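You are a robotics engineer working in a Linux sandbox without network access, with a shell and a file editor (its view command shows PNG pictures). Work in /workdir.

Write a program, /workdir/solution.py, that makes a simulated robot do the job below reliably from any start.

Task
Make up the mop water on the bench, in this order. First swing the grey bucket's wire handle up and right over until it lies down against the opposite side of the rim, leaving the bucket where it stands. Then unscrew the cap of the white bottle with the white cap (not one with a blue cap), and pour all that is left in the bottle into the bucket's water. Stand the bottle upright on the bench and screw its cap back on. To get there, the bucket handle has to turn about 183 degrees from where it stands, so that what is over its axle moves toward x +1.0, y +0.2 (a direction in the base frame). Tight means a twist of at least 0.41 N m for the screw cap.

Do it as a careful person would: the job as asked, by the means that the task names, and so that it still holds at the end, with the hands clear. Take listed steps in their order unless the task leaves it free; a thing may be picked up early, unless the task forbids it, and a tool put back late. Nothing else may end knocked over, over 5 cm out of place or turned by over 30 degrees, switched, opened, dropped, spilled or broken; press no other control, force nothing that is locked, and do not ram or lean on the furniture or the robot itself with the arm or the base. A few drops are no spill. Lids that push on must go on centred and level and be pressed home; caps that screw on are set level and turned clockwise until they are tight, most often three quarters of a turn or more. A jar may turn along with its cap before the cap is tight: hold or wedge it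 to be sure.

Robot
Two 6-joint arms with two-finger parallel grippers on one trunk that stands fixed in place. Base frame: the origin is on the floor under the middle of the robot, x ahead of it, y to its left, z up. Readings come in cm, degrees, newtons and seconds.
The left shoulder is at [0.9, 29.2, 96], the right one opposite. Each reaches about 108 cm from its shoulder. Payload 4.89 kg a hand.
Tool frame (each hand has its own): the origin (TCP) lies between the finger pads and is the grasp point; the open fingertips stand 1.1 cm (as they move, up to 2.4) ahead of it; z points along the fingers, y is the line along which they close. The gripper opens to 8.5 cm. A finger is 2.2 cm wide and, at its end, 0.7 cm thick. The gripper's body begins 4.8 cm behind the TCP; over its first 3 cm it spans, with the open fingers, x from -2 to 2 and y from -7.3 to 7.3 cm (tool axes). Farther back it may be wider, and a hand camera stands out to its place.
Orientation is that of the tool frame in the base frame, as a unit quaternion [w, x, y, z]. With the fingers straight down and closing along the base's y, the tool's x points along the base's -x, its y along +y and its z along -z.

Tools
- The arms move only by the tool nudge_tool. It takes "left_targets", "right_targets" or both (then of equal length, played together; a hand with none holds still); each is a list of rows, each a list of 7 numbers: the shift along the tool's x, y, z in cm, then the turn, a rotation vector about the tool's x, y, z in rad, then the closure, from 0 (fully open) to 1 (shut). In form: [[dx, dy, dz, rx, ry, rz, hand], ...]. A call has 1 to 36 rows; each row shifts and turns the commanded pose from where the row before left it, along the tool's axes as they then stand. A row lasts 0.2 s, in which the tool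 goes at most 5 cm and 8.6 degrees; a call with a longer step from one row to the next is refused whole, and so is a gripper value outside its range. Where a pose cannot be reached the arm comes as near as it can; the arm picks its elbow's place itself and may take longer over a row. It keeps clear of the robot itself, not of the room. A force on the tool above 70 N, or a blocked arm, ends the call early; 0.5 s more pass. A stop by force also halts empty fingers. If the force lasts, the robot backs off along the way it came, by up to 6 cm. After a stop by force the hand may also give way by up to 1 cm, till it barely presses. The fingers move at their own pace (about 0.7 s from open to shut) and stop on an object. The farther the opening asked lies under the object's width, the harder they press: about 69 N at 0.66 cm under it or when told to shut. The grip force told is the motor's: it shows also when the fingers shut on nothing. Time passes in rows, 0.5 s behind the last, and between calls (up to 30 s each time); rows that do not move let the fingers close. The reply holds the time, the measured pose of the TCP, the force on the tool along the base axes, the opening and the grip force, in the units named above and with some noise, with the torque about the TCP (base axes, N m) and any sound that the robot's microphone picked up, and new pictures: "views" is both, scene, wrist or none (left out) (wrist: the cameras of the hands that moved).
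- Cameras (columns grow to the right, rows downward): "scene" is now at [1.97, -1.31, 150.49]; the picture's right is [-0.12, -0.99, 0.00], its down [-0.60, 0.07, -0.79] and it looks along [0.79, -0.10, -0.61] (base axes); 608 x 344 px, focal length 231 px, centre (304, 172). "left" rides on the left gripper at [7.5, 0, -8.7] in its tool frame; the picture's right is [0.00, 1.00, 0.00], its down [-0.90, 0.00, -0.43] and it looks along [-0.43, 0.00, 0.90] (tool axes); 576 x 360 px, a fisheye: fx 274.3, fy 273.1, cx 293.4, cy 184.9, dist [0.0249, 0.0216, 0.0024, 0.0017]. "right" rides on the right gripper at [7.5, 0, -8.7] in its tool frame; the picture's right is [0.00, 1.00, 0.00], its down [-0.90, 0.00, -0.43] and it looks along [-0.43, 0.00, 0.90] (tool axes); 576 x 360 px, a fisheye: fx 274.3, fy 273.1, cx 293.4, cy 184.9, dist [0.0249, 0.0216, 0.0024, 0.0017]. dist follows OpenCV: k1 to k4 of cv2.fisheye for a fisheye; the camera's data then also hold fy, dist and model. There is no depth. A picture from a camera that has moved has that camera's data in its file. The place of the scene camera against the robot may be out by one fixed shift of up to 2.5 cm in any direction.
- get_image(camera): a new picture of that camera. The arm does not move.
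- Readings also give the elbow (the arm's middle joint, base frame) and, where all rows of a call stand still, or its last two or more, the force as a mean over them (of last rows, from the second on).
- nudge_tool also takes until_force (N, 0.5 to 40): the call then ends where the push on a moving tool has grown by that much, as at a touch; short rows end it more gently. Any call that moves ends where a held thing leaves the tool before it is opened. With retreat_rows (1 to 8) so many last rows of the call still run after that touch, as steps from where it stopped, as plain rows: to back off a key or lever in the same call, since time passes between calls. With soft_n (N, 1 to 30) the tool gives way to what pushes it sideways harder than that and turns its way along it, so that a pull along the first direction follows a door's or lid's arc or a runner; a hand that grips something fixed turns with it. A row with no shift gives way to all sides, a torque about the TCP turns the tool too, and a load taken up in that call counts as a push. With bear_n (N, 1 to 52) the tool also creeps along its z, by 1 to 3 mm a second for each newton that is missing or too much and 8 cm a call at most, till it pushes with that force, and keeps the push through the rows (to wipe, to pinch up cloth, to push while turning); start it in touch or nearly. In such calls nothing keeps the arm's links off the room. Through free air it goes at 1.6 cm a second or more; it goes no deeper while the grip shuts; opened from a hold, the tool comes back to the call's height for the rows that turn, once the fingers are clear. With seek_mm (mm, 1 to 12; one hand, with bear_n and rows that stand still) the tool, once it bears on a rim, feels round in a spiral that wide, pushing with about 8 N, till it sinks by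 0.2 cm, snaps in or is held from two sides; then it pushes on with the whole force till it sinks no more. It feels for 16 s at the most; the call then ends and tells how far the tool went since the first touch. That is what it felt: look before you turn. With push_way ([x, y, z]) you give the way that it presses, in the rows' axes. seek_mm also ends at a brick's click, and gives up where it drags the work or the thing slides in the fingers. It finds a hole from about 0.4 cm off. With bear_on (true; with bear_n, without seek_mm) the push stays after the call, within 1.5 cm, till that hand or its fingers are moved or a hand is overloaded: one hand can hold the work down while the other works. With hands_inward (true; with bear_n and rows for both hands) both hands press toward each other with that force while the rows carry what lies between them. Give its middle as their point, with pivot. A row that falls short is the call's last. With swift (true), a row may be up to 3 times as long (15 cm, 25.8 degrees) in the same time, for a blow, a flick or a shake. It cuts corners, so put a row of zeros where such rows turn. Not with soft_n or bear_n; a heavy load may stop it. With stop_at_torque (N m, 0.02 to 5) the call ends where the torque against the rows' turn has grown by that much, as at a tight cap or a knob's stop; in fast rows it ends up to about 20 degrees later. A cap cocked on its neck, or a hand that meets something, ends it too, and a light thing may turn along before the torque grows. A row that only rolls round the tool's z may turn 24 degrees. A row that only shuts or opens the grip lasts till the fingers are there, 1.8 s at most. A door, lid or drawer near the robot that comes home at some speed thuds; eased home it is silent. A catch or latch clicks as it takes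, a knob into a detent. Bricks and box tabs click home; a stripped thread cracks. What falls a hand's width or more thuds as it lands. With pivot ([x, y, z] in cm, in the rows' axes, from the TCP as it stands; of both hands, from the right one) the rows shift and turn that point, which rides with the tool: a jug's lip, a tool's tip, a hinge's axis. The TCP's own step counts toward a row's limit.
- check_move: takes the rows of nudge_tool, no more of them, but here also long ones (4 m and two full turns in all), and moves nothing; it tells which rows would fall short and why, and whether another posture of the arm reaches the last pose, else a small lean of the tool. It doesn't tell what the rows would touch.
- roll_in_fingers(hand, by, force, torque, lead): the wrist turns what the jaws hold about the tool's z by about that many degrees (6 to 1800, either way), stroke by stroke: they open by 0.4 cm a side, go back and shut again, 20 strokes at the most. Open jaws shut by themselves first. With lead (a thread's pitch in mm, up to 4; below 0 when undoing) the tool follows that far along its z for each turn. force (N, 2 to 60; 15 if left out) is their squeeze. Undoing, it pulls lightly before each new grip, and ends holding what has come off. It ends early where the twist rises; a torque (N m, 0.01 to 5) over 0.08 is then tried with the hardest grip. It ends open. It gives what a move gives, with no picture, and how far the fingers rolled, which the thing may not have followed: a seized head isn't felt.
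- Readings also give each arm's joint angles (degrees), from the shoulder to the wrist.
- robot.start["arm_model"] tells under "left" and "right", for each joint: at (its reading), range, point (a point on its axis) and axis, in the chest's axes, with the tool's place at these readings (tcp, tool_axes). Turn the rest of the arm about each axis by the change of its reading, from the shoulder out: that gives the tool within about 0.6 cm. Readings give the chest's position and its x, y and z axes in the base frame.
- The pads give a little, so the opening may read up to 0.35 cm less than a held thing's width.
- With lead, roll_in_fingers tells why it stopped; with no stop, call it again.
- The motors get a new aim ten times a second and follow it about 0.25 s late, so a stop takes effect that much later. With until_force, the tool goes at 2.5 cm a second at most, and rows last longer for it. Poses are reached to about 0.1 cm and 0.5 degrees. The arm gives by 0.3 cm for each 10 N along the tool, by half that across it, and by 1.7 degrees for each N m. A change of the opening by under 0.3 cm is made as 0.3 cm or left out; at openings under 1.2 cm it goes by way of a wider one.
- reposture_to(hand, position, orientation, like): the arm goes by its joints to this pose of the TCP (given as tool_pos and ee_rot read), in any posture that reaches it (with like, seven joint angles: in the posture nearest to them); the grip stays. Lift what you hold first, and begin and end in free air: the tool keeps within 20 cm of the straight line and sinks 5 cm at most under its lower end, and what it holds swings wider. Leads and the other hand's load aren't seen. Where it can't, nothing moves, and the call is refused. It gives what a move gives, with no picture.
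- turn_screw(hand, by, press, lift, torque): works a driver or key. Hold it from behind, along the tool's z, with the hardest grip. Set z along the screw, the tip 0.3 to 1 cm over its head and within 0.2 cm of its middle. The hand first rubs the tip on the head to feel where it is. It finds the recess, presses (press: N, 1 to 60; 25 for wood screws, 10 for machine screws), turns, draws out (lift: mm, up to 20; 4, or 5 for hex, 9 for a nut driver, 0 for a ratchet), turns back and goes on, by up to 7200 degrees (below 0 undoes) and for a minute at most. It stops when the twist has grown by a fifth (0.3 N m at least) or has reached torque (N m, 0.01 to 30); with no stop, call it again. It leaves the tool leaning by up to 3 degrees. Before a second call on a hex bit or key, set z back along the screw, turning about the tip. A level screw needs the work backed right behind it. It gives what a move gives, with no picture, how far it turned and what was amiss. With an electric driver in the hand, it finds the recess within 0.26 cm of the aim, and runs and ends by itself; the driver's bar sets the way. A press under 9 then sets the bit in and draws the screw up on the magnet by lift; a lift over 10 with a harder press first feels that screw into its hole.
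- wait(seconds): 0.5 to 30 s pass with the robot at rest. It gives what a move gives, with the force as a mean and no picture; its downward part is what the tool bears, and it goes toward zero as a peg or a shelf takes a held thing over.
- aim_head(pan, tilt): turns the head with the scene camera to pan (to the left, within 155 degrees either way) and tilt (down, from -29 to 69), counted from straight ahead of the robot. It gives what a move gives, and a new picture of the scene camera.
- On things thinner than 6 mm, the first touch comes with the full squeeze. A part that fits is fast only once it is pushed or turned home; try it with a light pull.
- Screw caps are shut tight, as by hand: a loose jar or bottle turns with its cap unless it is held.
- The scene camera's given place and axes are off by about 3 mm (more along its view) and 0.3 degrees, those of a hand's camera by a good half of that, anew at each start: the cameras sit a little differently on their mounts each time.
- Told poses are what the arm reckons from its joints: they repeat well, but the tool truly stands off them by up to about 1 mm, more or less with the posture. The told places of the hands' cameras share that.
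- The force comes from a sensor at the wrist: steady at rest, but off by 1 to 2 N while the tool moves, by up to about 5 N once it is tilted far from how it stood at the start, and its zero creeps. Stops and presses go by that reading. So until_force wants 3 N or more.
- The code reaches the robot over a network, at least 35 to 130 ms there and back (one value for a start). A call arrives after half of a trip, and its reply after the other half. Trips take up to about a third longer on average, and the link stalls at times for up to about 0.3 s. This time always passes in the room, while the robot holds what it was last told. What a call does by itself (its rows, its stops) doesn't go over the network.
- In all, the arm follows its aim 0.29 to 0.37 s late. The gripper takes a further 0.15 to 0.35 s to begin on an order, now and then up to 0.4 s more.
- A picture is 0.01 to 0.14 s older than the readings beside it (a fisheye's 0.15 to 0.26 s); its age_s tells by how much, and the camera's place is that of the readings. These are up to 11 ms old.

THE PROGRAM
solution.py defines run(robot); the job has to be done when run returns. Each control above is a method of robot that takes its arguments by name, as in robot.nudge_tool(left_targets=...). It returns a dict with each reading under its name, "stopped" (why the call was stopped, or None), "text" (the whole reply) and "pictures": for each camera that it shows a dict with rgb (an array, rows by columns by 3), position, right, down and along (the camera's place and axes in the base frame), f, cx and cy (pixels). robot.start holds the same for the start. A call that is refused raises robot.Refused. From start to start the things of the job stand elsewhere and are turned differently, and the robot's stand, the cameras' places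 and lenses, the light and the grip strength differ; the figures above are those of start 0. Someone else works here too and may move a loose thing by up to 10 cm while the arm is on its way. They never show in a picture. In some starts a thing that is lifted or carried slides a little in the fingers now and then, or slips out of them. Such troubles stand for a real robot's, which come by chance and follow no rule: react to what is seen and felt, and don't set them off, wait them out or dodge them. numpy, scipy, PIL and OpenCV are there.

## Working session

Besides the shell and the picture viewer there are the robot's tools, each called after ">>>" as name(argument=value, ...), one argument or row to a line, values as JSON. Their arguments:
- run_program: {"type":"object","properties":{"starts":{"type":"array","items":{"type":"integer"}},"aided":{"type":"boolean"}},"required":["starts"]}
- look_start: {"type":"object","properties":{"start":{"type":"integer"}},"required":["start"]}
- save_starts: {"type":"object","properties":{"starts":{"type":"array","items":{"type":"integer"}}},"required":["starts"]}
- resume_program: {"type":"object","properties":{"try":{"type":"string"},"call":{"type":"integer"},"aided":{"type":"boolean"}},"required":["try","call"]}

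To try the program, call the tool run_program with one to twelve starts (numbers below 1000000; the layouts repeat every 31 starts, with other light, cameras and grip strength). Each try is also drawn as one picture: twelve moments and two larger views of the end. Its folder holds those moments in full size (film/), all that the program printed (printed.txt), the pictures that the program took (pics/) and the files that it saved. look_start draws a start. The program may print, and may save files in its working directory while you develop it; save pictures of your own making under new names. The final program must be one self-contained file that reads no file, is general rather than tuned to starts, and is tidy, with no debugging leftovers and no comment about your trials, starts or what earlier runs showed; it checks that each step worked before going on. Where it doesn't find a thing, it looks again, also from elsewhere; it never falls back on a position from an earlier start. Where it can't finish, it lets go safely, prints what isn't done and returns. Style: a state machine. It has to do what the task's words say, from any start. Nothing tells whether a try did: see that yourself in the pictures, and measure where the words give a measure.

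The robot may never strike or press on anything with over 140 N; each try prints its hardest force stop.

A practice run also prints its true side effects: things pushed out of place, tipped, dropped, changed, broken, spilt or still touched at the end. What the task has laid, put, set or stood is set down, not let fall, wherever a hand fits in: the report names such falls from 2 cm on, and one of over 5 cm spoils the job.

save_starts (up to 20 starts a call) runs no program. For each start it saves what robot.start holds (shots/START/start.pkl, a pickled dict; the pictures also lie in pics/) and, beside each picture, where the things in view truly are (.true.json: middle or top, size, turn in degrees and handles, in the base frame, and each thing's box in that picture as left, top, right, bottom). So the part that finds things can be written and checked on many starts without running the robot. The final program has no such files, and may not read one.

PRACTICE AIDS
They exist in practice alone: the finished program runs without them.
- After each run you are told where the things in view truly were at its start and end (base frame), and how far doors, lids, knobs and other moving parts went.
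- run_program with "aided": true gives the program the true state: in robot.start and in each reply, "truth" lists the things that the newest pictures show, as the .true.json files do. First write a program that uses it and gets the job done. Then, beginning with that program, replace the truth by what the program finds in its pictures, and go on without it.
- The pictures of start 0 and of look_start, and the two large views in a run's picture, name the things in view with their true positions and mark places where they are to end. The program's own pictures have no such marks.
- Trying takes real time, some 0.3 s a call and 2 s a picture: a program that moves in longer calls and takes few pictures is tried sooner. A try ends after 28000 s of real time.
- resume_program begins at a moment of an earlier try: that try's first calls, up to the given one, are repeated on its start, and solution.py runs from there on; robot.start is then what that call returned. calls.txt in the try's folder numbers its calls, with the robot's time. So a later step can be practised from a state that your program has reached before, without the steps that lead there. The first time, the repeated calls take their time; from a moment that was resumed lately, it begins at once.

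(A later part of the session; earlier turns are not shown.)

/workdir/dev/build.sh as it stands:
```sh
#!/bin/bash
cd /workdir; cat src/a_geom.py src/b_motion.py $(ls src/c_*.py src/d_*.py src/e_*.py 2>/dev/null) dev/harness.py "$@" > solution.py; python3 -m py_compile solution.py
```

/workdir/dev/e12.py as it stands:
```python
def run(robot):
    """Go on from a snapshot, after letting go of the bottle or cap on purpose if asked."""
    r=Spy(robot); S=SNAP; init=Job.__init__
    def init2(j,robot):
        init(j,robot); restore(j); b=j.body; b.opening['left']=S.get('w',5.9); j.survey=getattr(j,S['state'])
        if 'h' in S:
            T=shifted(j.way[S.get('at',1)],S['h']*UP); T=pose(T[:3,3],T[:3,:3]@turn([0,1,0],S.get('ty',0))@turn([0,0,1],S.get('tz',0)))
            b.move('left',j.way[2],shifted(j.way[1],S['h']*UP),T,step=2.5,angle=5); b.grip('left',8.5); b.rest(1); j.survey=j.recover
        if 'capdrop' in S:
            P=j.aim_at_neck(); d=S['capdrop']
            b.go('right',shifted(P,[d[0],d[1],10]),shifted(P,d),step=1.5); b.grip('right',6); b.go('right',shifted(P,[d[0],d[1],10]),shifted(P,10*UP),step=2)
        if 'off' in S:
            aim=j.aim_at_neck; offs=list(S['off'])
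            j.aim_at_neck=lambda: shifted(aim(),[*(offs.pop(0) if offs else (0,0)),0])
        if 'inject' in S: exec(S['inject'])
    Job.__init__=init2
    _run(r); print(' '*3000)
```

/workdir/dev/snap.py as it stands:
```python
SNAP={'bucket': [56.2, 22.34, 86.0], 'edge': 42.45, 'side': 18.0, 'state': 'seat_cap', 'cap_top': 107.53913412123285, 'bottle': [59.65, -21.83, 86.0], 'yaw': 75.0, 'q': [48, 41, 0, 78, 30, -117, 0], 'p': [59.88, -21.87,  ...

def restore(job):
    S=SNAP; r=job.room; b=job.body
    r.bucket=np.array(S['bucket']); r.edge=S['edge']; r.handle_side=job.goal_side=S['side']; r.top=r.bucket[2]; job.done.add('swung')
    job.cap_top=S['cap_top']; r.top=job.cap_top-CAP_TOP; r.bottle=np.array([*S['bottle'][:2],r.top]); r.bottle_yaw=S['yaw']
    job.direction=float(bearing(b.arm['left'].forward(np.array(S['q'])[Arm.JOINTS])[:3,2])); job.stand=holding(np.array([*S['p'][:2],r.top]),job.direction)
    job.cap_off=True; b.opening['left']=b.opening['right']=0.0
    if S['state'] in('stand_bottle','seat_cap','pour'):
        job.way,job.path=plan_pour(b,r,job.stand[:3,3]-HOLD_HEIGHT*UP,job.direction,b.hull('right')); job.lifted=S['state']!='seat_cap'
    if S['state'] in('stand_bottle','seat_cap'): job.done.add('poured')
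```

>>> run_program(
  starts=[250,251,252,253,254,255,256,257,258,259,260,261],
)

```text
start 250: the program ran to its end; ended at 373 s after 139 calls; force stops 0; side effects: none; picture: runs/039_start250/film.png
truly, at the start (base frame, cm): bucket handle middle [58.5, 10.5, 109.8], turned to 93.0 degrees (shut 93.0, open -93.0); neutral cleaner bottle middle [71.0, -25.0, 96.6], turned 10.0 degrees; bucket middle [63.0, 23.0, 99.2], turned -20.0 degrees; pad bench top top [92.3, 15.0, 86.0], turned -90.0 degrees
truly, at the end (base frame, cm): bucket handle middle [67.5, 35.5, 109.8], turned to -93.0 degrees (shut 93.0, open -93.0); neutral cleaner bottle middle [65.5, -21.5, 96.6], turned -30.0 degrees; bucket middle [63.0, 23.0, 99.2], turned -20.0 degrees; pad bench top top [92.3, 15.0, 86.0], turned -90.0 degrees
truly, parts that move: bucket handle turns from 93 (shut) to -93 (open) degrees: 93 at the start, -93 to 93 on the way, -93 at the end; brush drawer slides from 0 (shut) to 400 (open) mm: 0 at the start, 0 to 0 on the way, 0 at the end; trigger turns from 0 (shut) to 20 (open) degrees: -0 at the start, -0 to -0 on the way, -0 at the end; glove drawer slides from 0 (shut) to 400 (open) mm: 0 at the start, 0 to 0 on the way, 0 at the end

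start 251: the program ran to its end; ended at 363 s after 135 calls; force stops 0; side effects: none; picture: runs/039_start251/film.png
truly, at the start (base frame, cm): bucket handle middle [63.5, -3.4, 109.8], turned to 93.0 degrees (shut 93.0, open -93.0); neutral cleaner bottle middle [66.9, -36.1, 96.6], turned -25.0 degrees; bucket middle [62.1, 9.8, 99.2], turned 6.0 degrees
truly, at the end (base frame, cm): bucket handle middle [60.7, 23.0, 109.8], turned to -93.0 degrees (shut 93.0, open -93.0); neutral cleaner bottle middle [64.3, -34.5, 96.6], turned -15.0 degrees; bucket middle [62.1, 9.8, 99.2], turned 6.0 degrees; pad bench top top [92.3, 5.0, 86.0], turned -90.0 degrees
truly, parts that move: bucket handle turns from 93 (shut) to -93 (open) degrees: 93 at the start, -93 to 93 on the way, -93 at the end; brush drawer slides from 0 (shut) to 400 (open) mm: 0 at the start, 0 to 0 on the way, 0 at the end; glove drawer slides from 0 (shut) to 400 (open) mm: 0 at the start, 0 to 0 on the way, 0 at the end

start 252: the program ran to its end; ended at 369 s after 139 calls; force stops 0; side effects: none; picture: runs/039_start252/film.png
truly, at the start (base frame, cm): bucket handle middle [66.0, 1.7, 109.8], turned to 93.0 degrees (shut 93.0, open -93.0); neutral cleaner bottle middle [74.6, -26.6, 96.6], turned -126.0 degrees; bucket middle [66.0, 15.0, 99.2], turned 0.0 degrees
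truly, at the end (base frame, cm): bucket handle middle [66.0, 28.2, 109.8], turned to -93.0 degrees (shut 93.0, open -93.0); neutral cleaner bottle middle [63.9, -26.9, 96.6], turned -121.0 degrees; bucket middle [66.0, 15.0, 99.2], turned 0.0 degrees; pad bench top top [92.3, 10.0, 86.0], turned -90.0 degrees
truly, parts that move: bucket handle turns from 93 (shut) to -93 (open) degrees: 93 at the start, -93 to 93 on the way, -93 at the end; brush drawer slides from 0 (shut) to 400 (open) mm: 0 at the start, 0 to 0 on the way, 0 at the end; trigger turns from 0 (shut) to 20 (open) degrees: -0 at the start, -0 to -0 on the way, -0 at the end; glove drawer slides from 0 (shut) to 400 (open) mm: 0 at the start, 0 to 0 on the way, 0 at the end

start 253: the program ran to its end; ended at 390 s after 140 calls; force stops 0; side effects: none; picture: runs/039_start253/film.png
truly, at the start (base frame, cm): bucket handle middle [66.0, 1.7, 109.8], turned to 93.0 degrees (shut 93.0, open -93.0); neutral cleaner bottle middle [64.5, -31.7, 96.6], turned -149.0 degrees; bucket middle [66.0, 15.0, 99.2], turned 0.0 degrees; pad bench top top [92.3, 10.0, 86.0], turned -90.0 degrees
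truly, at the end (base frame, cm): bucket handle middle [66.1, 28.2, 109.8], turned to -93.0 degrees (shut 93.0, open -93.0); neutral cleaner bottle middle [64.0, -28.8, 96.6], turned -123.0 degrees; bucket middle [66.0, 15.0, 99.2], turned 0.0 degrees; pad bench top top [92.3, 10.0, 86.0], turned -90.0 degrees
truly, parts that move: bucket handle turns from 93 (shut) to -93 (open) degrees: 93 at the start, -93 to 93 on the way, -93 at the end; brush drawer slides from 0 (shut) to 400 (open) mm: 0 at the start, 0 to 0 on the way, 0 at the end; glove drawer slides from 0 (shut) to 400 (open) mm: 0 at the start, 0 to 0 on the way, 0 at the end

start 254: the program ran to its end; ended at 375 s after 139 calls; force stops 0; side effects: none; picture: runs/039_start254/film.png
truly, at the start (base frame, cm): bucket handle middle [71.0, 6.7, 109.8], turned to 93.0 degrees (shut 93.0, open -93.0); neutral cleaner bottle middle [75.2, -15.1, 96.6], turned 25.0 degrees; bucket middle [71.0, 20.0, 99.2], turned 0.0 degrees; pad bench top top [97.3, 15.0, 86.0], turned -90.0 degrees
truly, at the end (base frame, cm): bucket handle middle [71.0, 33.3, 109.8], turned to -93.0 degrees (shut 93.0, open -93.0); neutral cleaner bottle middle [69.8, -13.7, 96.6], turned -4.0 degrees; bucket middle [71.0, 20.0, 99.2], turned 0.0 degrees; pad bench top top [97.3, 15.0, 86.0], turned -90.0 degrees
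truly, parts that move: bucket handle turns from 93 (shut) to -93 (open) degrees: 93 at the start, -93 to 93 on the way, -93 at the end; brush drawer slides from 0 (shut) to 400 (open) mm: 0 at the start, 0 to 0 on the way, 0 at the end; glove drawer slides from 0 (shut) to 400 (open) mm: 0 at the start, 0 to 0 on the way, 0 at the end

start 255: the program ran to its end; ended at 379 s after 125 calls; force stops 0; side effects: none; picture: runs/039_start255/film.png
truly, at the start (base frame, cm): bucket handle middle [55.4, -3.0, 109.8], turned to 93.0 degrees (shut 93.0, open -93.0); neutral cleaner bottle middle [58.1, -29.5, 96.6], turned -11.0 degrees; bucket middle [56.4, 10.2, 99.2], turned -4.0 degrees; screw cap middle [58.1, -29.5, 106.6], turned -11.0 degrees
truly, at the end (base frame, cm): bucket handle middle [57.4, 23.4, 109.8], turned to -93.0 degrees (shut 93.0, open -93.0); neutral cleaner bottle middle [58.4, -29.2, 96.6], turned -9.0 degrees; bucket middle [56.4, 10.1, 99.2], turned -4.0 degrees; pad bench top top [87.3, 10.0, 86.0], turned -90.0 degrees
truly, parts that move: bucket handle turns from 93 (shut) to -93 (open) degrees: 93 at the start, -93 to 93 on the way, -93 at the end; brush drawer slides from 0 (shut) to 400 (open) mm: 0 at the start, 0 to 0 on the way, 0 at the end; glove drawer slides from 0 (shut) to 400 (open) mm: 0 at the start, 0 to 0 on the way, 0 at the end

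start 256: the program ran to its end; ended at 355 s after 130 calls; force stops 0; side effects: none; picture: runs/039_start256/film.png
truly, at the start (base frame, cm): bucket handle middle [68.0, -16.8, 109.8], turned to 93.0 degrees (shut 93.0, open -93.0); neutral cleaner bottle middle [73.3, -37.4, 96.6], turned -131.0 degrees; bucket middle [69.8, -3.6, 99.2], turned -8.0 degrees
truly, at the end (base frame, cm): bucket handle middle [71.6, 9.5, 109.8], turned to -93.0 degrees (shut 93.0, open -93.0); neutral cleaner bottle middle [59.9, -37.8, 96.6], turned -106.0 degrees; bucket middle [69.8, -3.6, 99.2], turned -8.0 degrees; pad bench top top [97.3, 5.0, 86.0], turned -90.0 degrees; screw cap middle [59.9, -37.8, 106.6], turned 150.0 degrees
truly, parts that move: bucket handle turns from 93 (shut) to -93 (open) degrees: 93 at the start, -93 to 93 on the way, -93 at the end; brush drawer slides from 0 (shut) to 400 (open) mm: 0 at the start, 0 to 0 on the way, 0 at the end; trigger turns from 0 (shut) to 20 (open) degrees: -0 at the start, -0 to -0 on the way, -0 at the end; glove drawer slides from 0 (shut) to 400 (open) mm: 0 at the start, 0 to 0 on the way, 0 at the end

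start 257: the program ran to its end; ended at 380 s after 139 calls; force stops 0; side effects: none; picture: runs/039_start257/film.png
truly, at the start (base frame, cm): bucket handle middle [67.1, 9.0, 109.8], turned to 93.0 degrees (shut 93.0, open -93.0); neutral cleaner bottle middle [79.2, -27.9, 96.6], turned -172.0 degrees; bucket middle [69.5, 22.1, 99.2], turned -11.0 degrees; pad bench top top [97.3, 10.0, 86.0], turned -90.0 degrees
truly, at the end (base frame, cm): bucket handle middle [71.9, 35.1, 109.8], turned to -93.0 degrees (shut 93.0, open -93.0); neutral cleaner bottle middle [69.4, -21.7, 96.6], turned 157.0 degrees; bucket middle [69.5, 22.1, 99.2], turned -11.0 degrees; pad bench top top [97.3, 10.0, 86.0], turned -90.0 degrees
truly, parts that move: bucket handle turns from 93 (shut) to -93 (open) degrees: 93 at the start, -93 to 93 on the way, -93 at the end; brush drawer slides from 0 (shut) to 400 (open) mm: 0 at the start, 0 to 0 on the way, 0 at the end; trigger turns from 0 (shut) to 20 (open) degrees: -0 at the start, -0 to -0 on the way, -0 at the end; glove drawer slides from 0 (shut) to 400 (open) mm: 0 at the start, 0 to 0 on the way, 0 at the end

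start 258: the program ran to its end; ended at 376 s after 139 calls; force stops 0; side effects: none; picture: runs/039_start258/film.png
truly, at the start (base frame, cm): bucket handle middle [61.0, 1.7, 109.8], turned to 93.0 degrees (shut 93.0, open -93.0); neutral cleaner bottle middle [56.2, -25.3, 96.6], turned 98.0 degrees; bucket middle [61.0, 15.0, 99.2], turned 0.0 degrees; screw cap middle [56.2, -25.3, 106.6], turned 98.0 degrees
truly, at the end (base frame, cm): bucket handle middle [61.0, 28.3, 109.8], turned to -93.0 degrees (shut 93.0, open -93.0); neutral cleaner bottle middle [60.1, -25.0, 96.6], turned 72.0 degrees; bucket middle [61.0, 15.0, 99.2], turned 0.0 degrees; pad bench top top [87.3, 10.0, 86.0], turned -90.0 degrees
truly, parts that move: bucket handle turns from 93 (shut) to -93 (open) degrees: 93 at the start, -93 to 93 on the way, -93 at the end; brush drawer slides from 0 (shut) to 400 (open) mm: 0 at the start, 0 to 0 on the way, 0 at the end; glove drawer slides from 0 (shut) to 400 (open) mm: 0 at the start, 0 to 0 on the way, 0 at the end

start 259: the program ran to its end; ended at 357 s after 121 calls; force stops 0; side effects: none; picture: runs/039_start259/film.png
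truly, at the start (base frame, cm): bucket handle middle [63.4, 9.1, 109.8], turned to 93.0 degrees (shut 93.0, open -93.0); neutral cleaner bottle middle [74.3, -28.1, 96.6], turned 62.0 degrees; bucket middle [64.1, 22.3, 99.2], turned -3.0 degrees; pad bench top top [92.3, 15.0, 86.0], turned -90.0 degrees
truly, at the end (base frame, cm): bucket handle middle [64.8, 35.6, 109.8], turned to -93.0 degrees (shut 93.0, open -93.0); neutral cleaner bottle middle [74.5, -28.1, 96.6], turned 69.0 degrees; bucket middle [64.1, 22.3, 99.2], turned -3.0 degrees; pad bench top top [92.3, 15.0, 86.0], turned -90.0 degrees
truly, parts that move: bucket handle turns from 93 (shut) to -93 (open) degrees: 93 at the start, -93 to 93 on the way, -93 at the end; brush drawer slides from 0 (shut) to 400 (open) mm: 0 at the start, 0 to 0 on the way, 0 at the end; trigger turns from 0 (shut) to 20 (open) degrees: -0 at the start, -0 to -0 on the way, -0 at the end; glove drawer slides from 0 (shut) to 400 (open) mm: 0 at the start, 0 to 0 on the way, 0 at the end

start 260: the program ran to its end; ended at 383 s after 139 calls; force stops 0; side effects: none; picture: runs/039_start260/film.png
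truly, at the start (base frame, cm): bucket handle middle [57.3, 0.4, 109.8], turned to 93.0 degrees (shut 93.0, open -93.0); neutral cleaner bottle middle [64.1, -21.5, 96.6], turned 146.0 degrees; bucket middle [62.3, 12.7, 99.2], turned -22.0 degrees; screw cap middle [64.1, -21.5, 106.6], turned 146.0 degrees
truly, at the end (base frame, cm): bucket handle middle [67.3, 25.0, 109.8], turned to -93.0 degrees (shut 93.0, open -93.0); neutral cleaner bottle middle [64.4, -27.5, 96.6], turned 168.0 degrees; bucket middle [62.3, 12.7, 99.2], turned -22.0 degrees; pad bench top top [92.3, 10.0, 86.0], turned -90.0 degrees
truly, parts that move: bucket handle turns from 93 (shut) to -93 (open) degrees: 93 at the start, -93 to 93 on the way, -93 at the end; brush drawer slides from 0 (shut) to 400 (open) mm: 0 at the start, 0 to 0 on the way, 0 at the end; glove drawer slides from 0 (shut) to 400 (open) mm: 0 at the start, 0 to 0 on the way, 0 at the end

start 261: the program ran to its end; ended at 384 s after 143 calls; force stops 0; side effects: none; picture: runs/039_start261/film.png
truly, at the start (base frame, cm): bucket handle middle [43.5, 18.9, 109.8], turned to 93.0 degrees (shut 93.0, open -93.0); neutral cleaner bottle middle [60.6, -28.2, 96.6], turned 143.0 degrees; bucket middle [56.3, 22.3, 99.2], turned -75.0 degrees; pad bench top top [87.3, 10.0, 86.0], turned -90.0 degrees; screw cap middle [60.6, -28.2, 106.6], turned 143.0 degrees
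truly, at the end (base frame, cm): neutral cleaner bottle middle [59.7, -22.6, 96.6], turned 167.0 degrees; bucket middle [56.3, 22.3, 99.2], turned -75.0 degrees; pad bench top top [87.3, 10.0, 86.0], turned -90.0 degrees
truly, parts that move: bucket handle turns from 93 (shut) to -93 (open) degrees: 93 at the start, -93 to 93 on the way, -93 at the end; brush drawer slides from 0 (shut) to 400 (open) mm: 0 at the start, 0 to 0 on the way, 0 at the end; glove drawer slides from 0 (shut) to 400 (open) mm: 0 at the start, 0 to 0 on the way, 0 at the end
```

```bash
cd /workdir; python3 dev/key.py '039*'
```

```text
039_start250 shift  felt [107.4, 107.43] roll ['-331.0', '277.0'] dw 0.5 held [89.6, 117.2, 89.7] seek 1 ['seat_c: in row 10  it sank and bears again,'] OK
039_start251 shift  felt [107.49, 107.53] roll ['-331.0', '278.0'] dw 1.4 held [89.9, 117.8, 90.2] seek 1 ['seat_c: in row 10  it sank and bears again,'] OK
039_start252 shift  felt [107.49, 107.49] roll ['-331.0', '278.0'] dw 1.5 held [90.2, 117.7, 90.3] seek 1 ['seat_c: in row 10  it sank and bears again,'] OK
039_start253 shift  felt [107.43, 107.42] roll ['-331.0', '276.0'] dw 1.5 held [89.8, 117.4, 89.7] seek 1  OK
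039_start254 shift  felt [107.54, 107.56] roll ['-331.0', '277.0'] dw 1.0 held [89.7, 117.3, 90.0] seek 1 ['seat_c: in row 10  it sank and bears again,'] OK
039_start255   felt [107.51, 107.52] roll ['-331.0', '276.0'] dw 0.9 held [89.9, 117.5, 89.8] seek 1  OK
039_start256 shift  felt [107.48, 107.54] roll ['-331.0', '280.0'] dw 1.4 held [90.0, 117.5, 90.4] seek 0  OK
039_start257 shift  felt [107.61, 107.63] roll ['-331.0', '277.0'] dw 1.3 held [89.8, 117.4, 90.2] seek 1 ['seat_c: in row 10  it sank and bears again,'] OK
039_start258 shift  felt [107.54, 107.58] roll ['-331.0', '276.0'] dw 0.7 held [89.9, 117.5, 90.0] seek 1 ['seat_c: in row 10  it sank and bears again,'] OK
039_start259   felt [107.51, 107.56] roll ['-331.0', '278.0'] dw 0.4 held [89.6, 117.4, 90.0] seek 0  OK
039_start260 shift  felt [107.47, 107.5] roll ['-331.0', '278.0'] dw 1.1 held [89.8, 117.4, 90.1] seek 1  OK
039_start261 shift  felt [107.44, 107.47] roll ['-331.0', '280.0'] dw 0.5 held [90.1, 117.7, 90.3] seek 1 ['seat_c: in row 10  it sank and bears again,'] OK
```

```bash
cd /workdir; for s in 250 253 256; do echo == $s; sed -n '/===== seat_cap/,/===== tighten/p' runs/039_start$s/printed.txt | cut -c1-130 | sed 's/T=\[[^]]*\]//; s/q=\[[^]]*.*//; s/nudge//; s/{.until_force.: 5}/UF/' | tail -n +7 | head -22; done; for d in runs/02[56]*; do grep -c seek_mm $d/printed.txt; done | tr '\n' ' '
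```

```text
== 250
  > find_bottle (array([ 65.03, -21.17,  85.9 ]), np.float64(70.5), np.float64(0.43872819824875764))
   #105   t=270.0 Rx5 p=[64.97,-21.12,111.04] F=[0.7,0.2,-0.2]  w=3.33 g=61.6 
   #106  UF t=272.3 Rx17 p=[64.94,-21.1,109.57] F=[0.4,0.2,1.2]  w=3.33 g=61.4 
   #107   t=273.2 Rx1 p=[64.95,-21.11,109.79] F=[0.7,0.5,0.2]  w=3.33 g=61.3 
   #108  UF t=275.9 Rx10 p=[63.98,-21.27,109.83] F=[0.9,0.1,-0.1]  w=3.33 g=62.2 
  > caught False
   #109   t=276.9 Rx1 p=[65.06,-21.19,109.68] F=[0.2,-0.1,-0.3]  w=3.33 g=61.0 
   #110  UF t=278.2 Rx12 p=[65.04,-21.2,109.61] F=[0.3,0.3,0.7]  w=3.33 g=61.6 
   #111  {'bear_n': 10, 'seek_mm': 4} t=284.1 Rx10 p=[64.99,-21.31,108.37] F=[0.9,0.3,1.5]  w=3.33 g=61.8 
   #112   t=285.1 Rx1 p=[64.97,-21.31,108.43] F=[0.8,0.2,-3.2]  w=3.33 g=61.2 
   #113  UF t=287.1 Rx10 p=[64.68,-21.36,108.6] F=[1.2,0.1,-0.1]  w=3.33 g=62.2 
   #114  UF t=289.3 Rx14 p=[65.04,-21.3,108.52] F=[0.3,-0.1,-0.3]  w=3.33 g=61.7 
   #115   t=290.3 Rx1 p=[64.87,-21.32,108.62] F=[1.4,0.5,-0.6]  w=3.33 g=61.2 
   #116  UF t=292.2 Rx10 p=[64.81,-21.07,108.63] F=[0.7,-0.6,-0.2]  w=3.33 g=61.8 
   #117  UF t=294.2 Rx13 p=[64.9,-21.39,108.55] F=[0.7,0.6,0.0]  w=3.33 g=61.6 
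   #118   t=295.1 Rx1 p=[64.8,-21.31,108.53] F=[1.7,-0.5,-0.7]  w=3.33 g=61.9 
   #119  UF t=296.9 Rx10 p=[64.58,-21.31,108.57] F=[1.5,-0.6,-0.4]  w=3.33 g=61.7 
   #120  UF t=298.8 Rx13 p=[64.87,-21.2,108.53] F=[-0.2,-0.4,-0.3]  w=3.33 g=61.5 
   #121   t=299.7 Rx1 p=[64.77,-21.3,108.63] F=[1.0,0.5,-0.8]  w=3.33 g=61.2 
  > caught True
   #122  UF t=300.9 Rx6 p=[64.78,-21.3,108.39] F=[1.2,0.4,0.8]  w=3.33 g=61.6 
   #123   t=302.1 Rx1 p=[64.78,-21.3,108.38] F=[0.8,0.1,-0.2]  w=4.61 g=0.0 
== 253
  > find_bottle (array([ 64.25, -28.89,  85.93]), np.float64(55.5), np.float64(0.4951151052558468))
   #106   t=275.3 Rx5 p=[64.21,-28.89,111.06] F=[-0.4,0.1,0.4]  w=3.4 g=63.6 
   #107  UF t=278.0 Rx17 p=[64.18,-28.84,109.28] F=[-0.5,-0.1,1.5]  w=3.4 g=64.1 
   #108   t=278.9 Rx1 p=[64.17,-28.86,109.43] F=[-0.4,-0.2,0.1]  w=3.4 g=63.5 
   #109  UF t=281.7 Rx10 p=[63.22,-28.84,109.41] F=[-0.1,-0.3,0.1]  w=3.4 g=63.3 
  > caught False
   #110   t=282.7 Rx1 p=[64.25,-28.96,109.44] F=[-0.6,-0.1,-0.1]  w=3.4 g=63.5 
   #111  UF t=285.0 Rx11 p=[64.25,-28.94,108.09] F=[-0.2,-0.1,0.4]  w=3.4 g=63.6 
   #112  {'bear_n': 10, 'seek_mm': 4} t=302.3 Rx10 p=[64.2,-28.93,108.07] F=[1.0,0.5,7.9]  w=3.4 g=63.4 q=
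   #113   t=303.3 Rx1 p=[64.18,-28.89,108.07] F=[1.3,-0.2,4.1]  w=3.4 g=63.8 
   #114  UF t=304.9 Rx10 p=[63.99,-28.97,108.1] F=[1.3,0.5,2.8]  w=3.4 g=64.1 
   #115  UF t=306.6 Rx13 p=[64.22,-28.91,108.08] F=[-0.2,0.0,1.2]  w=3.4 g=63.6 
   #116   t=307.6 Rx1 p=[64.1,-28.93,108.14] F=[1.7,1.1,-1.1]  w=3.4 g=63.2 
   #117  UF t=309.5 Rx10 p=[64.14,-28.69,108.12] F=[0.4,0.3,-0.3]  w=3.4 g=63.8 
   #118  UF t=311.4 Rx13 p=[64.13,-28.94,108.17] F=[0.0,-0.2,-0.3]  w=3.4 g=63.3 
   #119   t=312.3 Rx1 p=[64.08,-28.86,108.24] F=[-0.1,-2.2,-1.7]  w=3.4 g=63.7 
   #120  UF t=314.2 Rx10 p=[63.79,-28.84,108.26] F=[0.3,-1.9,-2.4]  w=3.4 g=63.8 
   #121  UF t=316.1 Rx14 p=[64.05,-28.82,108.23] F=[-0.6,-0.6,-0.2]  w=3.4 g=64.2 
   #122   t=317.1 Rx1 p=[63.97,-28.8,108.31] F=[1.1,-0.5,-2.0]  w=3.4 g=63.6 
  > caught True
   #123  UF t=318.4 Rx6 p=[63.96,-28.78,108.08] F=[0.0,0.3,1.0]  w=3.4 g=63.9 
   #124   t=320.0 Rx1 p=[63.96,-28.79,108.08] F=[-0.1,0.2,0.1]  w=4.64 g=0.0 
== 256
  > find_bottle (array([ 60.14, -37.88,  85.98]), np.float64(75.0), np.float64(0.4106037403303342))
   #101   t=264.4 Rx5 p=[60.08,-37.87,111.08] F=[-1.0,0.3,0.6]  w=3.38 g=74.4 
   #102  UF t=267.5 Rx17 p=[60.1,-37.88,108.49] F=[-1.0,-0.1,0.8]  w=3.38 g=74.2 
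   #103   t=268.5 Rx1 p=[60.09,-37.88,108.62] F=[-0.6,0.5,0.1]  w=3.38 g=74.9 
   #104  UF t=270.5 Rx10 p=[59.77,-37.83,108.75] F=[0.2,-0.4,-0.4]  w=3.38 g=75.0 
   #105  UF t=272.5 Rx14 p=[60.16,-37.84,108.64] F=[-0.8,0.1,0.4]  w=3.38 g=75.2 
   #106   t=273.5 Rx1 p=[59.98,-37.84,108.78] F=[0.5,0.4,-0.3]  w=3.38 g=75.1 
   #107  UF t=275.5 Rx10 p=[60.08,-37.51,108.76] F=[0.0,-0.9,0.1]  w=3.38 g=74.9 
   #108  UF t=277.6 Rx14 p=[59.93,-37.88,108.75] F=[0.3,0.3,0.4]  w=3.38 g=74.9 
   #109   t=278.5 Rx1 p=[60.03,-37.7,108.58] F=[-0.6,-1.4,0.3]  w=3.38 g=74.6 
   #110  UF t=280.5 Rx10 p=[59.74,-37.7,108.71] F=[-0.2,-0.3,0.1]  w=3.38 g=74.9 
   #111  UF t=282.4 Rx13 p=[59.99,-37.71,108.56] F=[-0.4,0.0,-0.2]  w=3.38 g=73.8 
   #112   t=283.3 Rx1 p=[59.98,-37.68,108.77] F=[0.7,-1.2,0.0]  w=3.38 g=74.5 
  > caught True
   #113  UF t=284.6 Rx6 p=[59.95,-37.72,108.53] F=[-0.3,-0.9,0.9]  w=3.38 g=74.4 
   #114   t=286.1 Rx1 p=[59.94,-37.71,108.52] F=[-0.5,-0.1,0.5]  w=4.64 g=0.2 
   #115   t=287.1 Rx1 p=[59.95,-37.72,108.42] F=[-0.7,0.3,0.3]  w=4.64 g=0.1 
===== tighten_cap
1 0 0 0 0 0 0 1 1 1 1 0 0 0 0 1 0 1 0 0 1 1 1 1 
```

```bash
cd /workdir; ls runs/039_start250; python3 dev/resume.py 026_start241 stand_bottle dev/e12.py h=2 tz=25
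```

```text
calls.txt
film
film.png
log.pkl
pics
printed.txt
solution.py
call 87
```

>>> resume_program(
  try="026_start241",
  call=87,
)

```text
start 241: the program ran to its end; ended at 524 s after 117 calls; force stops 0; side effects: none; picture: runs/040_start241/film.png
truly, at the start (base frame, cm): bucket handle middle [57.6, 9.3, 109.8], turned to 93.0 degrees (shut 93.0, open -93.0); neutral cleaner bottle middle [63.4, -25.5, 96.6], turned 121.0 degrees; bucket middle [61.5, 22.0, 99.2], turned -17.0 degrees; pad bench top top [92.3, 10.0, 86.0], turned -90.0 degrees
truly, at the end (base frame, cm): bucket handle middle [65.4, 34.7, 109.8], turned to -93.0 degrees (shut 93.0, open -93.0); neutral cleaner bottle middle [64.6, -16.1, 96.6], turned 169.0 degrees; bucket middle [61.5, 22.0, 99.2], turned -17.0 degrees; pad bench top top [92.3, 10.0, 86.0], turned -90.0 degrees
truly, parts that move: bucket handle turns from 93 (shut) to -93 (open) degrees: 93 at the start, -93 to 93 on the way, -93 at the end; brush drawer slides from 0 (shut) to 400 (open) mm: 0 at the start, 0 to 0 on the way, 0 at the end; glove drawer slides from 0 (shut) to 400 (open) mm: 0 at the start, 0 to 0 on the way, 0 at the end
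```

```bash
cd /workdir; cat dev/sk.sh; dev/sk.sh 040_start241 140
```

```text
#!/bin/bash
# skeleton of a log: states, findings, stops, messages
grep -E '^=====|^  >|STOP|heard|^[a-zA-Z]' runs/$1/printed.txt | sed -E 's/STOP: stopped in (row [0-9]+)[^:]*:(.{25}).*the commanded pose[^|]*/STOP \1\2/; s/ q=\[[^]]*\]//g; s/np.float64//g; s/np.int64//g; s/ T=\[[^]]*\]//; s/array//; s/([0-9]\.[0-9]{2})[0-9]+/\1/g; s/\|\| fingers rolled:/rolled/; s/\| strokes.*//; s/  +/ /g' | cut -c1-${2:-170}
===== recover
===== search_bottle
 > find_bottle (([52.56, -6.92, 86. ]), (60.0), (0.38))
 > find_fallen_bottle (([ 52.13, -20.35, 86. ]), 88, (0.19))
===== find_bottle
 > find_bottle (([52.82, -6.89, 86. ]), (60.0), (0.37))
 > plan_hold None
===== park_cap
 > plan_parking (([ 64.38, -42.08, 86. ]), (0))
 #24 nudge {'until_force': 5} t=297.6 Rx12 p=[64.28,-42.04,88.34] F=[0.3,0.1,0.8] w=3.32 g=67.5 STOP row 10 the force on the tool ch|| 
===== shift_bottle
 > find_bottle (([52.43, -6.82, 86. ]), (55.5), (0.43))
 #37 nudge {'until_force': 5} t=324.2 Rx12 p=[64.39,-16.13,103.34] F=[0.7,-0.1,0.7] w=6.76 g=67.0 STOP row 6 the force on the tool ch|| 
 > find_bottle (([ 64.62, -16.15, 86. ]), (79.5), (0.41))
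===== find_bottle
 > find_bottle (([ 64.71, -16.1 , 86. ]), (79.5), (0.43))
 > plan_hold -10.5
===== fetch_cap
 > find_cap (([ 64.56, -42.23, 86. ]), (1.02))
 > find_cap (([ 64.52, -42.02, 86. ]), (0.83))
 #59 nudge {'until_force': 4} t=358.7 Rx28 p=[64.51,-42.06,90.19] F=[0.4,-0.1,1.6] w=0.0 g=58.3 STOP row 19 the force on the tool ch|| 
 > felt 87.79
===== find_bottle
 > find_bottle (([ 64.71, -16.15, 86. ]), (79.5), (0.41))
 > plan_hold -10.5
===== hold_bottle
 > find_bottle (([ 64.68, -15.92, 86. ]), (79.5), (0.48))
===== seat_cap
 > find_bottle (([ 64.57, -16.05, 86. ]), (79.5), (0.48))
 #84 nudge {'until_force': 5} t=411.9 Rx17 p=[64.63,-16.06,109.7] F=[0.1,0.1,0.0] w=3.32 g=68.2 STOP row 9 the force on the tool ch|| 
 > caught False
 #88 nudge {'until_force': 5} t=418.6 Rx13 p=[64.56,-16.06,108.52] F=[-0.1,-0.5,1.2] w=3.32 g=67.8 STOP row 8 the force on the tool ch|| 
 #91 nudge {'until_force': 5} t=438.5 Rx10 p=[64.51,-16.26,108.56] F=[0.0,1.2,3.7] w=3.32 g=68.0 STOP row 6 the force on the tool ch|| 
 #92 nudge {'until_force': 5} t=440.2 Rx12 p=[64.72,-16.21,108.56] F=[-1.1,1.4,2.9] w=3.32 g=67.4 STOP row 5 the force on the tool ch|| 
 #94 nudge {'until_force': 5} t=442.8 Rx11 p=[64.66,-16.04,108.6] F=[0.4,-0.5,-0.7] w=3.32 g=67.6 STOP row 6 the force on the tool ch|| 
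 #95 nudge {'until_force': 5} t=444.8 Rx12 p=[64.65,-16.3,108.64] F=[0.5,0.3,0.3] w=3.32 g=68.2 STOP row 7 the force on the tool ch|| 
 #97 nudge {'until_force': 5} t=447.6 Rx10 p=[64.3,-16.23,108.78] F=[-0.1,-0.1,0.6] w=3.32 g=67.9 STOP row 7 the force on the tool ch|| 
 #98 nudge {'until_force': 5} t=449.8 Rx14 p=[64.7,-16.12,108.84] F=[-0.2,0.0,0.2] w=3.32 g=67.6 STOP row 8 the force on the tool ch|| 
 > caught True
 #100 nudge {'until_force': 5} t=452.0 Rx6 p=[64.54,-16.2,108.56] F=[0.8,-0.5,0.7] w=3.32 g=67.8 STOP row 3 the force on the tool ch|| 
===== tighten_cap
 #103 roll_ {'hand': 'right', 'by': 720, 'force': 30, 'lead': 3, 'torque': 0.8} t=483.8 Rx0 p=[64.6,-16.21,108.2] F=[0.3,0.1,0.2] w=4.91 g=0
 #107 nudge {'until_force': 4} t=492.8 Rx28 p=[64.51,-16.19,109.94] F=[-0.2,-0.4,0.9] w=0.0 g=57.2 STOP row 20 the force on the tool ch|| 
 > felt 107.54
===== finish
 > find_bottle (([ 64.61, -16.22, 86. ]), (-4.5), (0.49))
The mop water is made up.
```

```bash
cd /workdir; python3 dev/resume.py 039_start252 seat_cap dev/e12.py "capdrop=[-0.9,-0.5,10]"
```

```text
call 97
```

>>> resume_program(
  try="039_start252",
  call=97,
)

```text
start 252: the program ran to its end; ended at 575 s after 228 calls; force stops 0; side effects: flask neutral/cap on the floor; picture: runs/041_start252/film.png
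truly, at the start (base frame, cm): bucket handle middle [66.0, 1.7, 109.8], turned to 93.0 degrees (shut 93.0, open -93.0); neutral cleaner bottle middle [74.6, -26.6, 96.6], turned -126.0 degrees; bucket middle [66.0, 15.0, 99.2], turned 0.0 degrees
truly, at the end (base frame, cm): bucket handle middle [66.0, 28.2, 109.8], turned to -93.0 degrees (shut 93.0, open -93.0); neutral cleaner bottle middle [64.3, -27.0, 96.6], turned -116.0 degrees; bucket middle [66.0, 15.0, 99.2], turned 0.0 degrees; pad bench top top [92.3, 10.0, 86.0], turned -90.0 degrees
truly, parts that move: bucket handle turns from 93 (shut) to -93 (open) degrees: 93 at the start, -93 to 93 on the way, -93 at the end; brush drawer slides from 0 (shut) to 400 (open) mm: 0 at the start, 0 to 0 on the way, 0 at the end; trigger turns from 0 (shut) to 20 (open) degrees: -0 at the start, -0 to -0 on the way, -0 at the end; glove drawer slides from 0 (shut) to 400 (open) mm: 0 at the start, 0 to 0 on the way, 0 at the end
```

```bash
cd /workdir; dev/sk.sh 041_start252 120 | grep -v 'STOP row'
```

```text
 > find_bottle (([ 64.2 , -26.83, 85.99]), (64.5), (0.40))
 #9 nudge t=268.9 Rx1 p=[63.28,-27.36,118.09] F=[0.0,0.3,-0.5] w=6.04 g=0.0 || heard: thud, thud, thud, thud
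 #10 nudge t=270.0 Rx2 p=[64.15,-26.84,118.08] F=[-0.2,0.1,-0.1] w=6.04 g=0.1 || heard: thud
===== seat_cap
seat_cap: the cap has left the right hand
===== recover
 > find_bottle (([ 64.46, -26.67, 85.99]), (64.5), (0.12))
 > find_bottle (([ 64.47, -26.8 , 85.99]), (64.5), (0.40))
===== search_bottle
 > find_bottle (([ 64.41, -26.82, 85.99]), (64.5), (0.41))
 > find_fallen_bottle (([ 94.34, -10.28, 85.99]), 275, (0.18))
===== find_bottle
 > find_bottle (([ 64.54, -26.9 , 85.99]), (64.5), (0.42))
 > plan_hold -25.5
===== fetch_cap
 > find_cap (([ 72.8 , -30.56, 85.99]), (0.33))
 > find_cap (([ 43.42, -35.24, 85.99]), (0.41))
 > find_cap (([ 77.67, -33.7 , 85.99]), (0.29))
fetch_cap: the cap is not seen lying flat on the bench
===== recover
===== search_bottle
 > find_bottle (([ 64.43, -26.83, 85.99]), (60.0), (0.43))
 > find_fallen_bottle (([ 95.06, -12.53, 85.99]), 86, (0.18))
===== find_bottle
 > find_bottle (([ 64.59, -26.88, 85.99]), (64.5), (0.43))
 > plan_hold -25.5
===== fetch_cap
 > find_cap (([ 73.03, -30.61, 85.99]), (0.31))
 > find_cap (([ 43.33, -35.23, 85.99]), (0.41))
 > find_cap (([ 77.73, -33.38, 85.99]), (0.28))
fetch_cap: the cap is not seen lying flat on the bench
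===== recover
===== search_bottle
 > find_bottle (([ 64.43, -26.83, 85.99]), (64.5), (0.43))
 > find_fallen_bottle (([ 74.9 , -20.38, 85.99]), 268, (0.19))
===== find_bottle
 > find_bottle (([ 64.54, -26.88, 85.99]), (64.5), (0.43))
 > plan_hold -25.5
===== fetch_cap
 > find_cap (([82.66, -6.48, 85.99]), (0.30))
 > find_cap (([ 43.27, -35.85, 85.99]), (0.32))
 > find_cap (([86.3 , 2.04, 85.99]), (0.09))
fetch_cap: the cap is not seen lying flat on the bench
===== recover
===== search_bottle
 > find_bottle (([ 64.46, -26.79, 85.99]), (64.5), (0.43))
 > find_fallen_bottle (([ 94.79, -15.28, 85.99]), 84, (0.19))
===== find_bottle
 > find_bottle (([ 64.57, -26.88, 85.99]), (66.0), (0.41))
 > plan_hold -24.0
===== fetch_cap
 > find_cap (([82.57, -6.66, 85.99]), (0.51))
 > find_cap (([ 39.97, -38.62, 85.99]), (0.36))
 > find_cap (([ 81.88, -28.83, 85.99]), (0.16))
fetch_cap: the cap is not seen lying flat on the bench
===== recover
===== search_bottle
 > find_bottle (([ 64.44, -26.84, 85.99]), (60.0), (0.43))
 > find_fallen_bottle (([ 95.04, -13.04, 85.99]), 86, (0.20))
===== find_bottle
 > find_bottle (([ 64.56, -26.84, 85.99]), (64.5), (0.42))
 > plan_hold -25.5
===== fetch_cap
 > find_cap (([82.63, -6.51, 85.99]), (0.41))
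 > find_cap (([ 43.49, -34.83, 85.99]), (0.46))
 > find_cap (([ 77.64, -33.94, 85.99]), (0.18))
fetch_cap: the cap is not seen lying flat on the bench
===== recover
===== search_bottle
 > find_bottle (([ 64.38, -26.84, 85.99]), (64.5), (0.40))
 > find_fallen_bottle (([ 94.79, -15.27, 85.99]), 84, (0.18))
===== find_bottle
 > find_bottle (([ 64.54, -26.87, 85.99]), (64.5), (0.42))
 > plan_hold -25.5
===== fetch_cap
 > find_cap (([ 72.99, -30.58, 85.99]), (0.32))
 > find_cap (([ 43.35, -35.17, 85.99]), (0.48))
 > find_cap (([ 77.58, -33.24, 85.99]), (0.30))
fetch_cap: the cap is not seen lying flat on the bench
===== recover
===== search_bottle
 > find_bottle (([ 64.4 , -26.82, 85.99]), (60.0), (0.42))
 > find_fallen_bottle (([ 94.89, -13.78, 85.99]), 85, (0.19))
===== find_bottle
 > find_bottle (([ 64.56, -26.85, 85.99]), (64.5), (0.41))
 > plan_hold -25.5
===== fetch_cap
 > find_cap (([82.6 , -6.51, 85.99]), (0.33))
 > find_cap (([ 43.39, -35.42, 85.99]), (0.33))
 > find_cap (([ 77.8 , -33.38, 85.99]), (0.23))
fetch_cap: the cap is not seen lying flat on the bench
===== recover
===== give_up
Not done: screwing the cap back on
```

```bash
cd /workdir; cat > dev/seat.py <<'EOF'
import sys,re,glob,numpy as np
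for d in sorted(glob.glob('/workdir/runs/'+sys.argv[1])):
    t=open(d+'/printed.txt').read()
    if '===== tighten' not in t: continue
    s=t.split('===== seat_cap')[-1].split('===== tighten')[0]; u=t.split('===== unscrew_cap')[1].split('=====')[0]
    fb=lambda s: np.array(eval(re.findall(r'find_bottle \(array\((\[[^]]*\])',s)[0]))[:2]
    P=[np.array(eval(p)) for p in re.findall(r'Rx\d+ p=(\[[^]]*\])',s)]
    first=[np.array(eval(p)) for p in re.findall(r"until_force': 5\} t=\S+ Rx\d+ p=(\[[^]]*\])",s)]
    roll=np.array(eval(re.findall(r'roll_.*? p=(\[[^]]*\])',t.split('===== tighten_cap')[-1])[0])); uroll=np.array(eval(re.findall(r'roll_.*? p=(\[[^]]*\])',u)[0]))
    top=float(re.findall(r'> felt (\S+)',t)[0])
    print(d[-8:],'centre-aim',np.round(P[-1][:2]-fb(s),2),'roll-aim',np.round(roll[:2]-fb(s),2),'unscrew roll-aim',np.round(uroll[:2]-fb(u),2),'touch',round(first[0][2]-top-0.6,2),'seat',round(first[-1][2]-top-0.6,2),re.findall(r'caught (\w)',s))
EOF
python3 dev/seat.py '039*'
```

```text
start250 centre-aim [-0.31 -0.09] roll-aim [-0.05  0.  ] unscrew roll-aim [-0.02  0.03] touch 1.57 seat 0.39 ['F', 'T']
start251 centre-aim [-0.11  0.38] roll-aim [0.07 0.26] unscrew roll-aim [-0.03 -0.03] touch 1.48 seat 0.35 ['F', 'T']
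start252 centre-aim [-0.25  0.01] roll-aim [-0.14 -0.14] unscrew roll-aim [-0.12  0.08] touch 1.54 seat 0.36 ['F', 'T']
start253 centre-aim [-0.31  0.1 ] roll-aim [-0.27  0.08] unscrew roll-aim [ 0.03 -0.05] touch 1.25 seat 0.05 ['F', 'T']
start254 centre-aim [-0.4   0.21] roll-aim [-0.37  0.12] unscrew roll-aim [0.27 0.02] touch 1.44 seat 0.3 ['F', 'T']
start255 centre-aim [-0.27  0.09] roll-aim [-0.23  0.05] unscrew roll-aim [-0.05 -0.21] touch 1.61 seat 0.4 ['F', 'T']
start256 centre-aim [-0.19  0.16] roll-aim [-0.29  0.13] unscrew roll-aim [-0.13  0.04] touch 0.41 seat 0.45 ['T']
start257 centre-aim [-0.32  0.09] roll-aim [-0.3   0.11] unscrew roll-aim [ 0.03 -0.05] touch 1.54 seat 0.37 ['F', 'T']
start258 centre-aim [-0.47  0.24] roll-aim [-0.27  0.16] unscrew roll-aim [-0.01  0.03] touch 1.57 seat 0.42 ['F', 'T']
start259 centre-aim [-0.23  0.1 ] roll-aim [-0.24  0.04] unscrew roll-aim [-0.01  0.03] touch 0.05 seat -0.05 ['T']
start260 centre-aim [-0.29 -0.02] roll-aim [-0.25 -0.08] unscrew roll-aim [-0.12 -0.03] touch 1.56 seat 0.39 ['F', 'T']
start261 centre-aim [-0.04  0.28] roll-aim [0.11 0.27] unscrew roll-aim [0.08 0.14] touch 1.26 seat 0.13 ['F', 'T']
```

```bash
cd /workdir; cat dev/data.py | head -50; ls runs/039_start258/pics | tail -12; sed -n 1,60p dev/harness.py
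```

```text
import pickle,glob,json,os,numpy as np,cv2
from cam import loadpic
def items(pattern,tags=None,camera=None):
    out=[]
    for d in sorted(glob.glob('/workdir/runs/'+pattern)):
        if not os.path.exists(d+'/log.pkl'): continue
        js=[(f,json.load(open(f))) for f in sorted(glob.glob(d+'/pics/*.json')) if 'true' not in f and '/000_' not in f]
        k=0
        for e in pickle.load(open(d+'/log.pkl','rb')):
            while not (js[k][0].endswith(e['camera']+'.json') and np.allclose(js[k][1]['position'],e['position'],atol=0.02)): k+=1
            e=dict(e,file=js[k][0].replace('.json','.png'),run=os.path.basename(d)); k+=1
            if (tags is None or e['tag'] in tags) and camera in (None,e['camera']): out.append(e)
    return out
if __name__=='__main__':
    import sys
    print(' '.join(e['file'] for e in items(sys.argv[1],sys.argv[2].split(','),sys.argv[3] if len(sys.argv)>3 else None)))
098_left.json
098_left.png
112_left.json
112_left.png
117_left.json
117_left.png
124_right.json
124_right.png
128_right.json
128_right.png
165_right.json
165_right.png


import pickle as _pickle
np.set_printoptions(precision=2, suppress=True, linewidth=200)


_MODEL = {'left': {'at': [17.78, -10.15, 0.0, 62.44, 52.29, 90.0, 17.78], 'range': [[-170.0, 170.0], [-95.0, 112.0], [0.0, 0.0], [2.0, 164.0], [-66.0, 273.0], [-170.0, 170.0], [-175.0, 175.0]], 'point': [[6.0, 42.0, 0.0], [1.79, 28.86, 0.0], [1.79, 28.86, 0.0], [-1.34, 43.62, 41.84], [28.19, 34.15, 65.81], [24.31, 22.05, 65.81], [33.83, 19.0, 55.81]], 'axis': [[0.0, 0.0, -1.0], [0.3054, 0.9522, 0.0], [0.0, 0.0, 0.0], [0.3054, 0.9522, 0.0], [-0.3054, -0.9522, 0.0], [0.9522, -0.3054, -0.0001], [0.0001, 0.0, 1.0]], 'slides': [False, False, False, False, False, False, False], 'tcp': [33.83, 19.0, 41.6], 'tool_axes':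 [[-1.0, 0.0, 0.0001], [0.0, 1.0, 0.0], [-0.0001, 0.0, -1.0]]}, 'right': {'at': [25.04, -2.02, 0.0, 55.56, 53.53, 89.99, 25.05], 'range': [[-170.0, 170.0], [-95.0, 112.0], [0.0, 0.0], [2.0, 164.0], [-66.0, 273.0], [-170.0, 170.0], [-175.0, 175.0]], 'point': [[6.0, -42.0, 0.0], [0.16, -29.5, 0.0], [0.16, -29.5, 0.0], [4.35, -42.0, 42.47], [32.92, -28.65, 65.76], [27.54, -17.14, 65.76], [36.6, -12.91, 55.76]], 'axis': [[0.0, 0.0, 1.0], [-0.4233, 0.906, 0.0], [0.0, 0.0, 0.0], [-0.4233, 0.906, 0.0], [0.4233, -0.906, 0.0], [-0.906, -0.4233, 0.0003], [-0.0003, 0.0001, -1.0]], 'slides': [False, False, False, False, False, False, False], 'tcp': [36.59, -12.91, 41.56], 'tool_axes': [[-1.0, 0.0001, 0.0003], [0.0001, 1.0, 0.0001], [-0.0003, 0.0001, -1.0]]}}


_TAG=['']; _LOG=[]
def tag(t): _TAG[0]=t; print('==',t)
class Spy:
    def __init__(self, robot, verbose=True):
        self._r = robot; self.start = robot.start; self.Refused = robot.Refused; self.n = 0; self.verbose = verbose; self.last=robot.start
        if 'arm_model' not in self.start: self.start = dict(self.start, arm_model=_MODEL); print('(model added)')
        self.truth = {t['name']: t for t in robot.start.get('truth', [])}

    def __getattr__(self, name):
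        f = getattr(self._r, name)

        def call(**kw):
            rep = f(**kw); self.n += 1
            now={t['name']: t for t in rep.get('truth', []) or []}; self.truth.update(now)
            if 'left_tool_pos' in rep: self.last=rep
            hs = [h for h in ('left', 'right') if h + '_targets' in kw or kw.get('hand') == h]
            if name == 'wait': hs = ['left', 'right']
            opts = {k: v for k, v in kw.items() if not k.endswith('targets') and k not in ('views', 'position', 'orientation', 'like')}
            s = f"   #{self.n} {name[:5]} {opts if opts else ''} t={rep.get('t')}"
            for h in hs:
                s += f" {h[0].upper()}x{len(kw.get(h + '_targets', []))} p={rep[h + '_tool_pos']} F={rep[h + '_force']} T={rep[h + '_wrist_torque']} w={rep[h + '_grip_width']} g={rep[h + '_grip_force']} q={[round(a) for a in rep[h + '_joint angles']]}".replace(', ',',')
            known = ('t:', 'left_', 'right_', 'chest', 'head pan', 'stops so far', 'left joints allow', 'right joints allow','taken')
            extra = [l for l in rep.get('text', '').split('\n') if l and not l.startswith(known)]
            if rep.get('stopped'): s += ' STOP: ' + str(rep['stopped'])
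            if extra: s += ' || ' + ' | '.join(e for e in extra if e != rep.get('stopped'))[:600]
            if name=='get_image':
                c=kw['camera']
                _LOG.append(dict(n=self.n,tag=_TAG[0],camera=c,position=np.array(rep['pictures'][c]['position']).tolist(),truth=dict(self.truth),now=list(now),
                                 reading={k:v for k,v in self.last.items() if k.startswith(('left_','right_'))}))
                _pickle.dump(_LOG,open('log.pkl','wb'))
                for k,t in now.items():
                    if k=='bucket handle': s+=f" H{t['now']}"
                    elif k in ('bucket','neutral cleaner bottle','screw cap'): s+=f" {k.split()[-1]}{t['centre']} y{t['yaw']} t{t['tilt']}".replace(', ',',')
            if self.verbose and not (name=="wait" and kw["seconds"]==0.5): print(s)
            return rep
        return call
```

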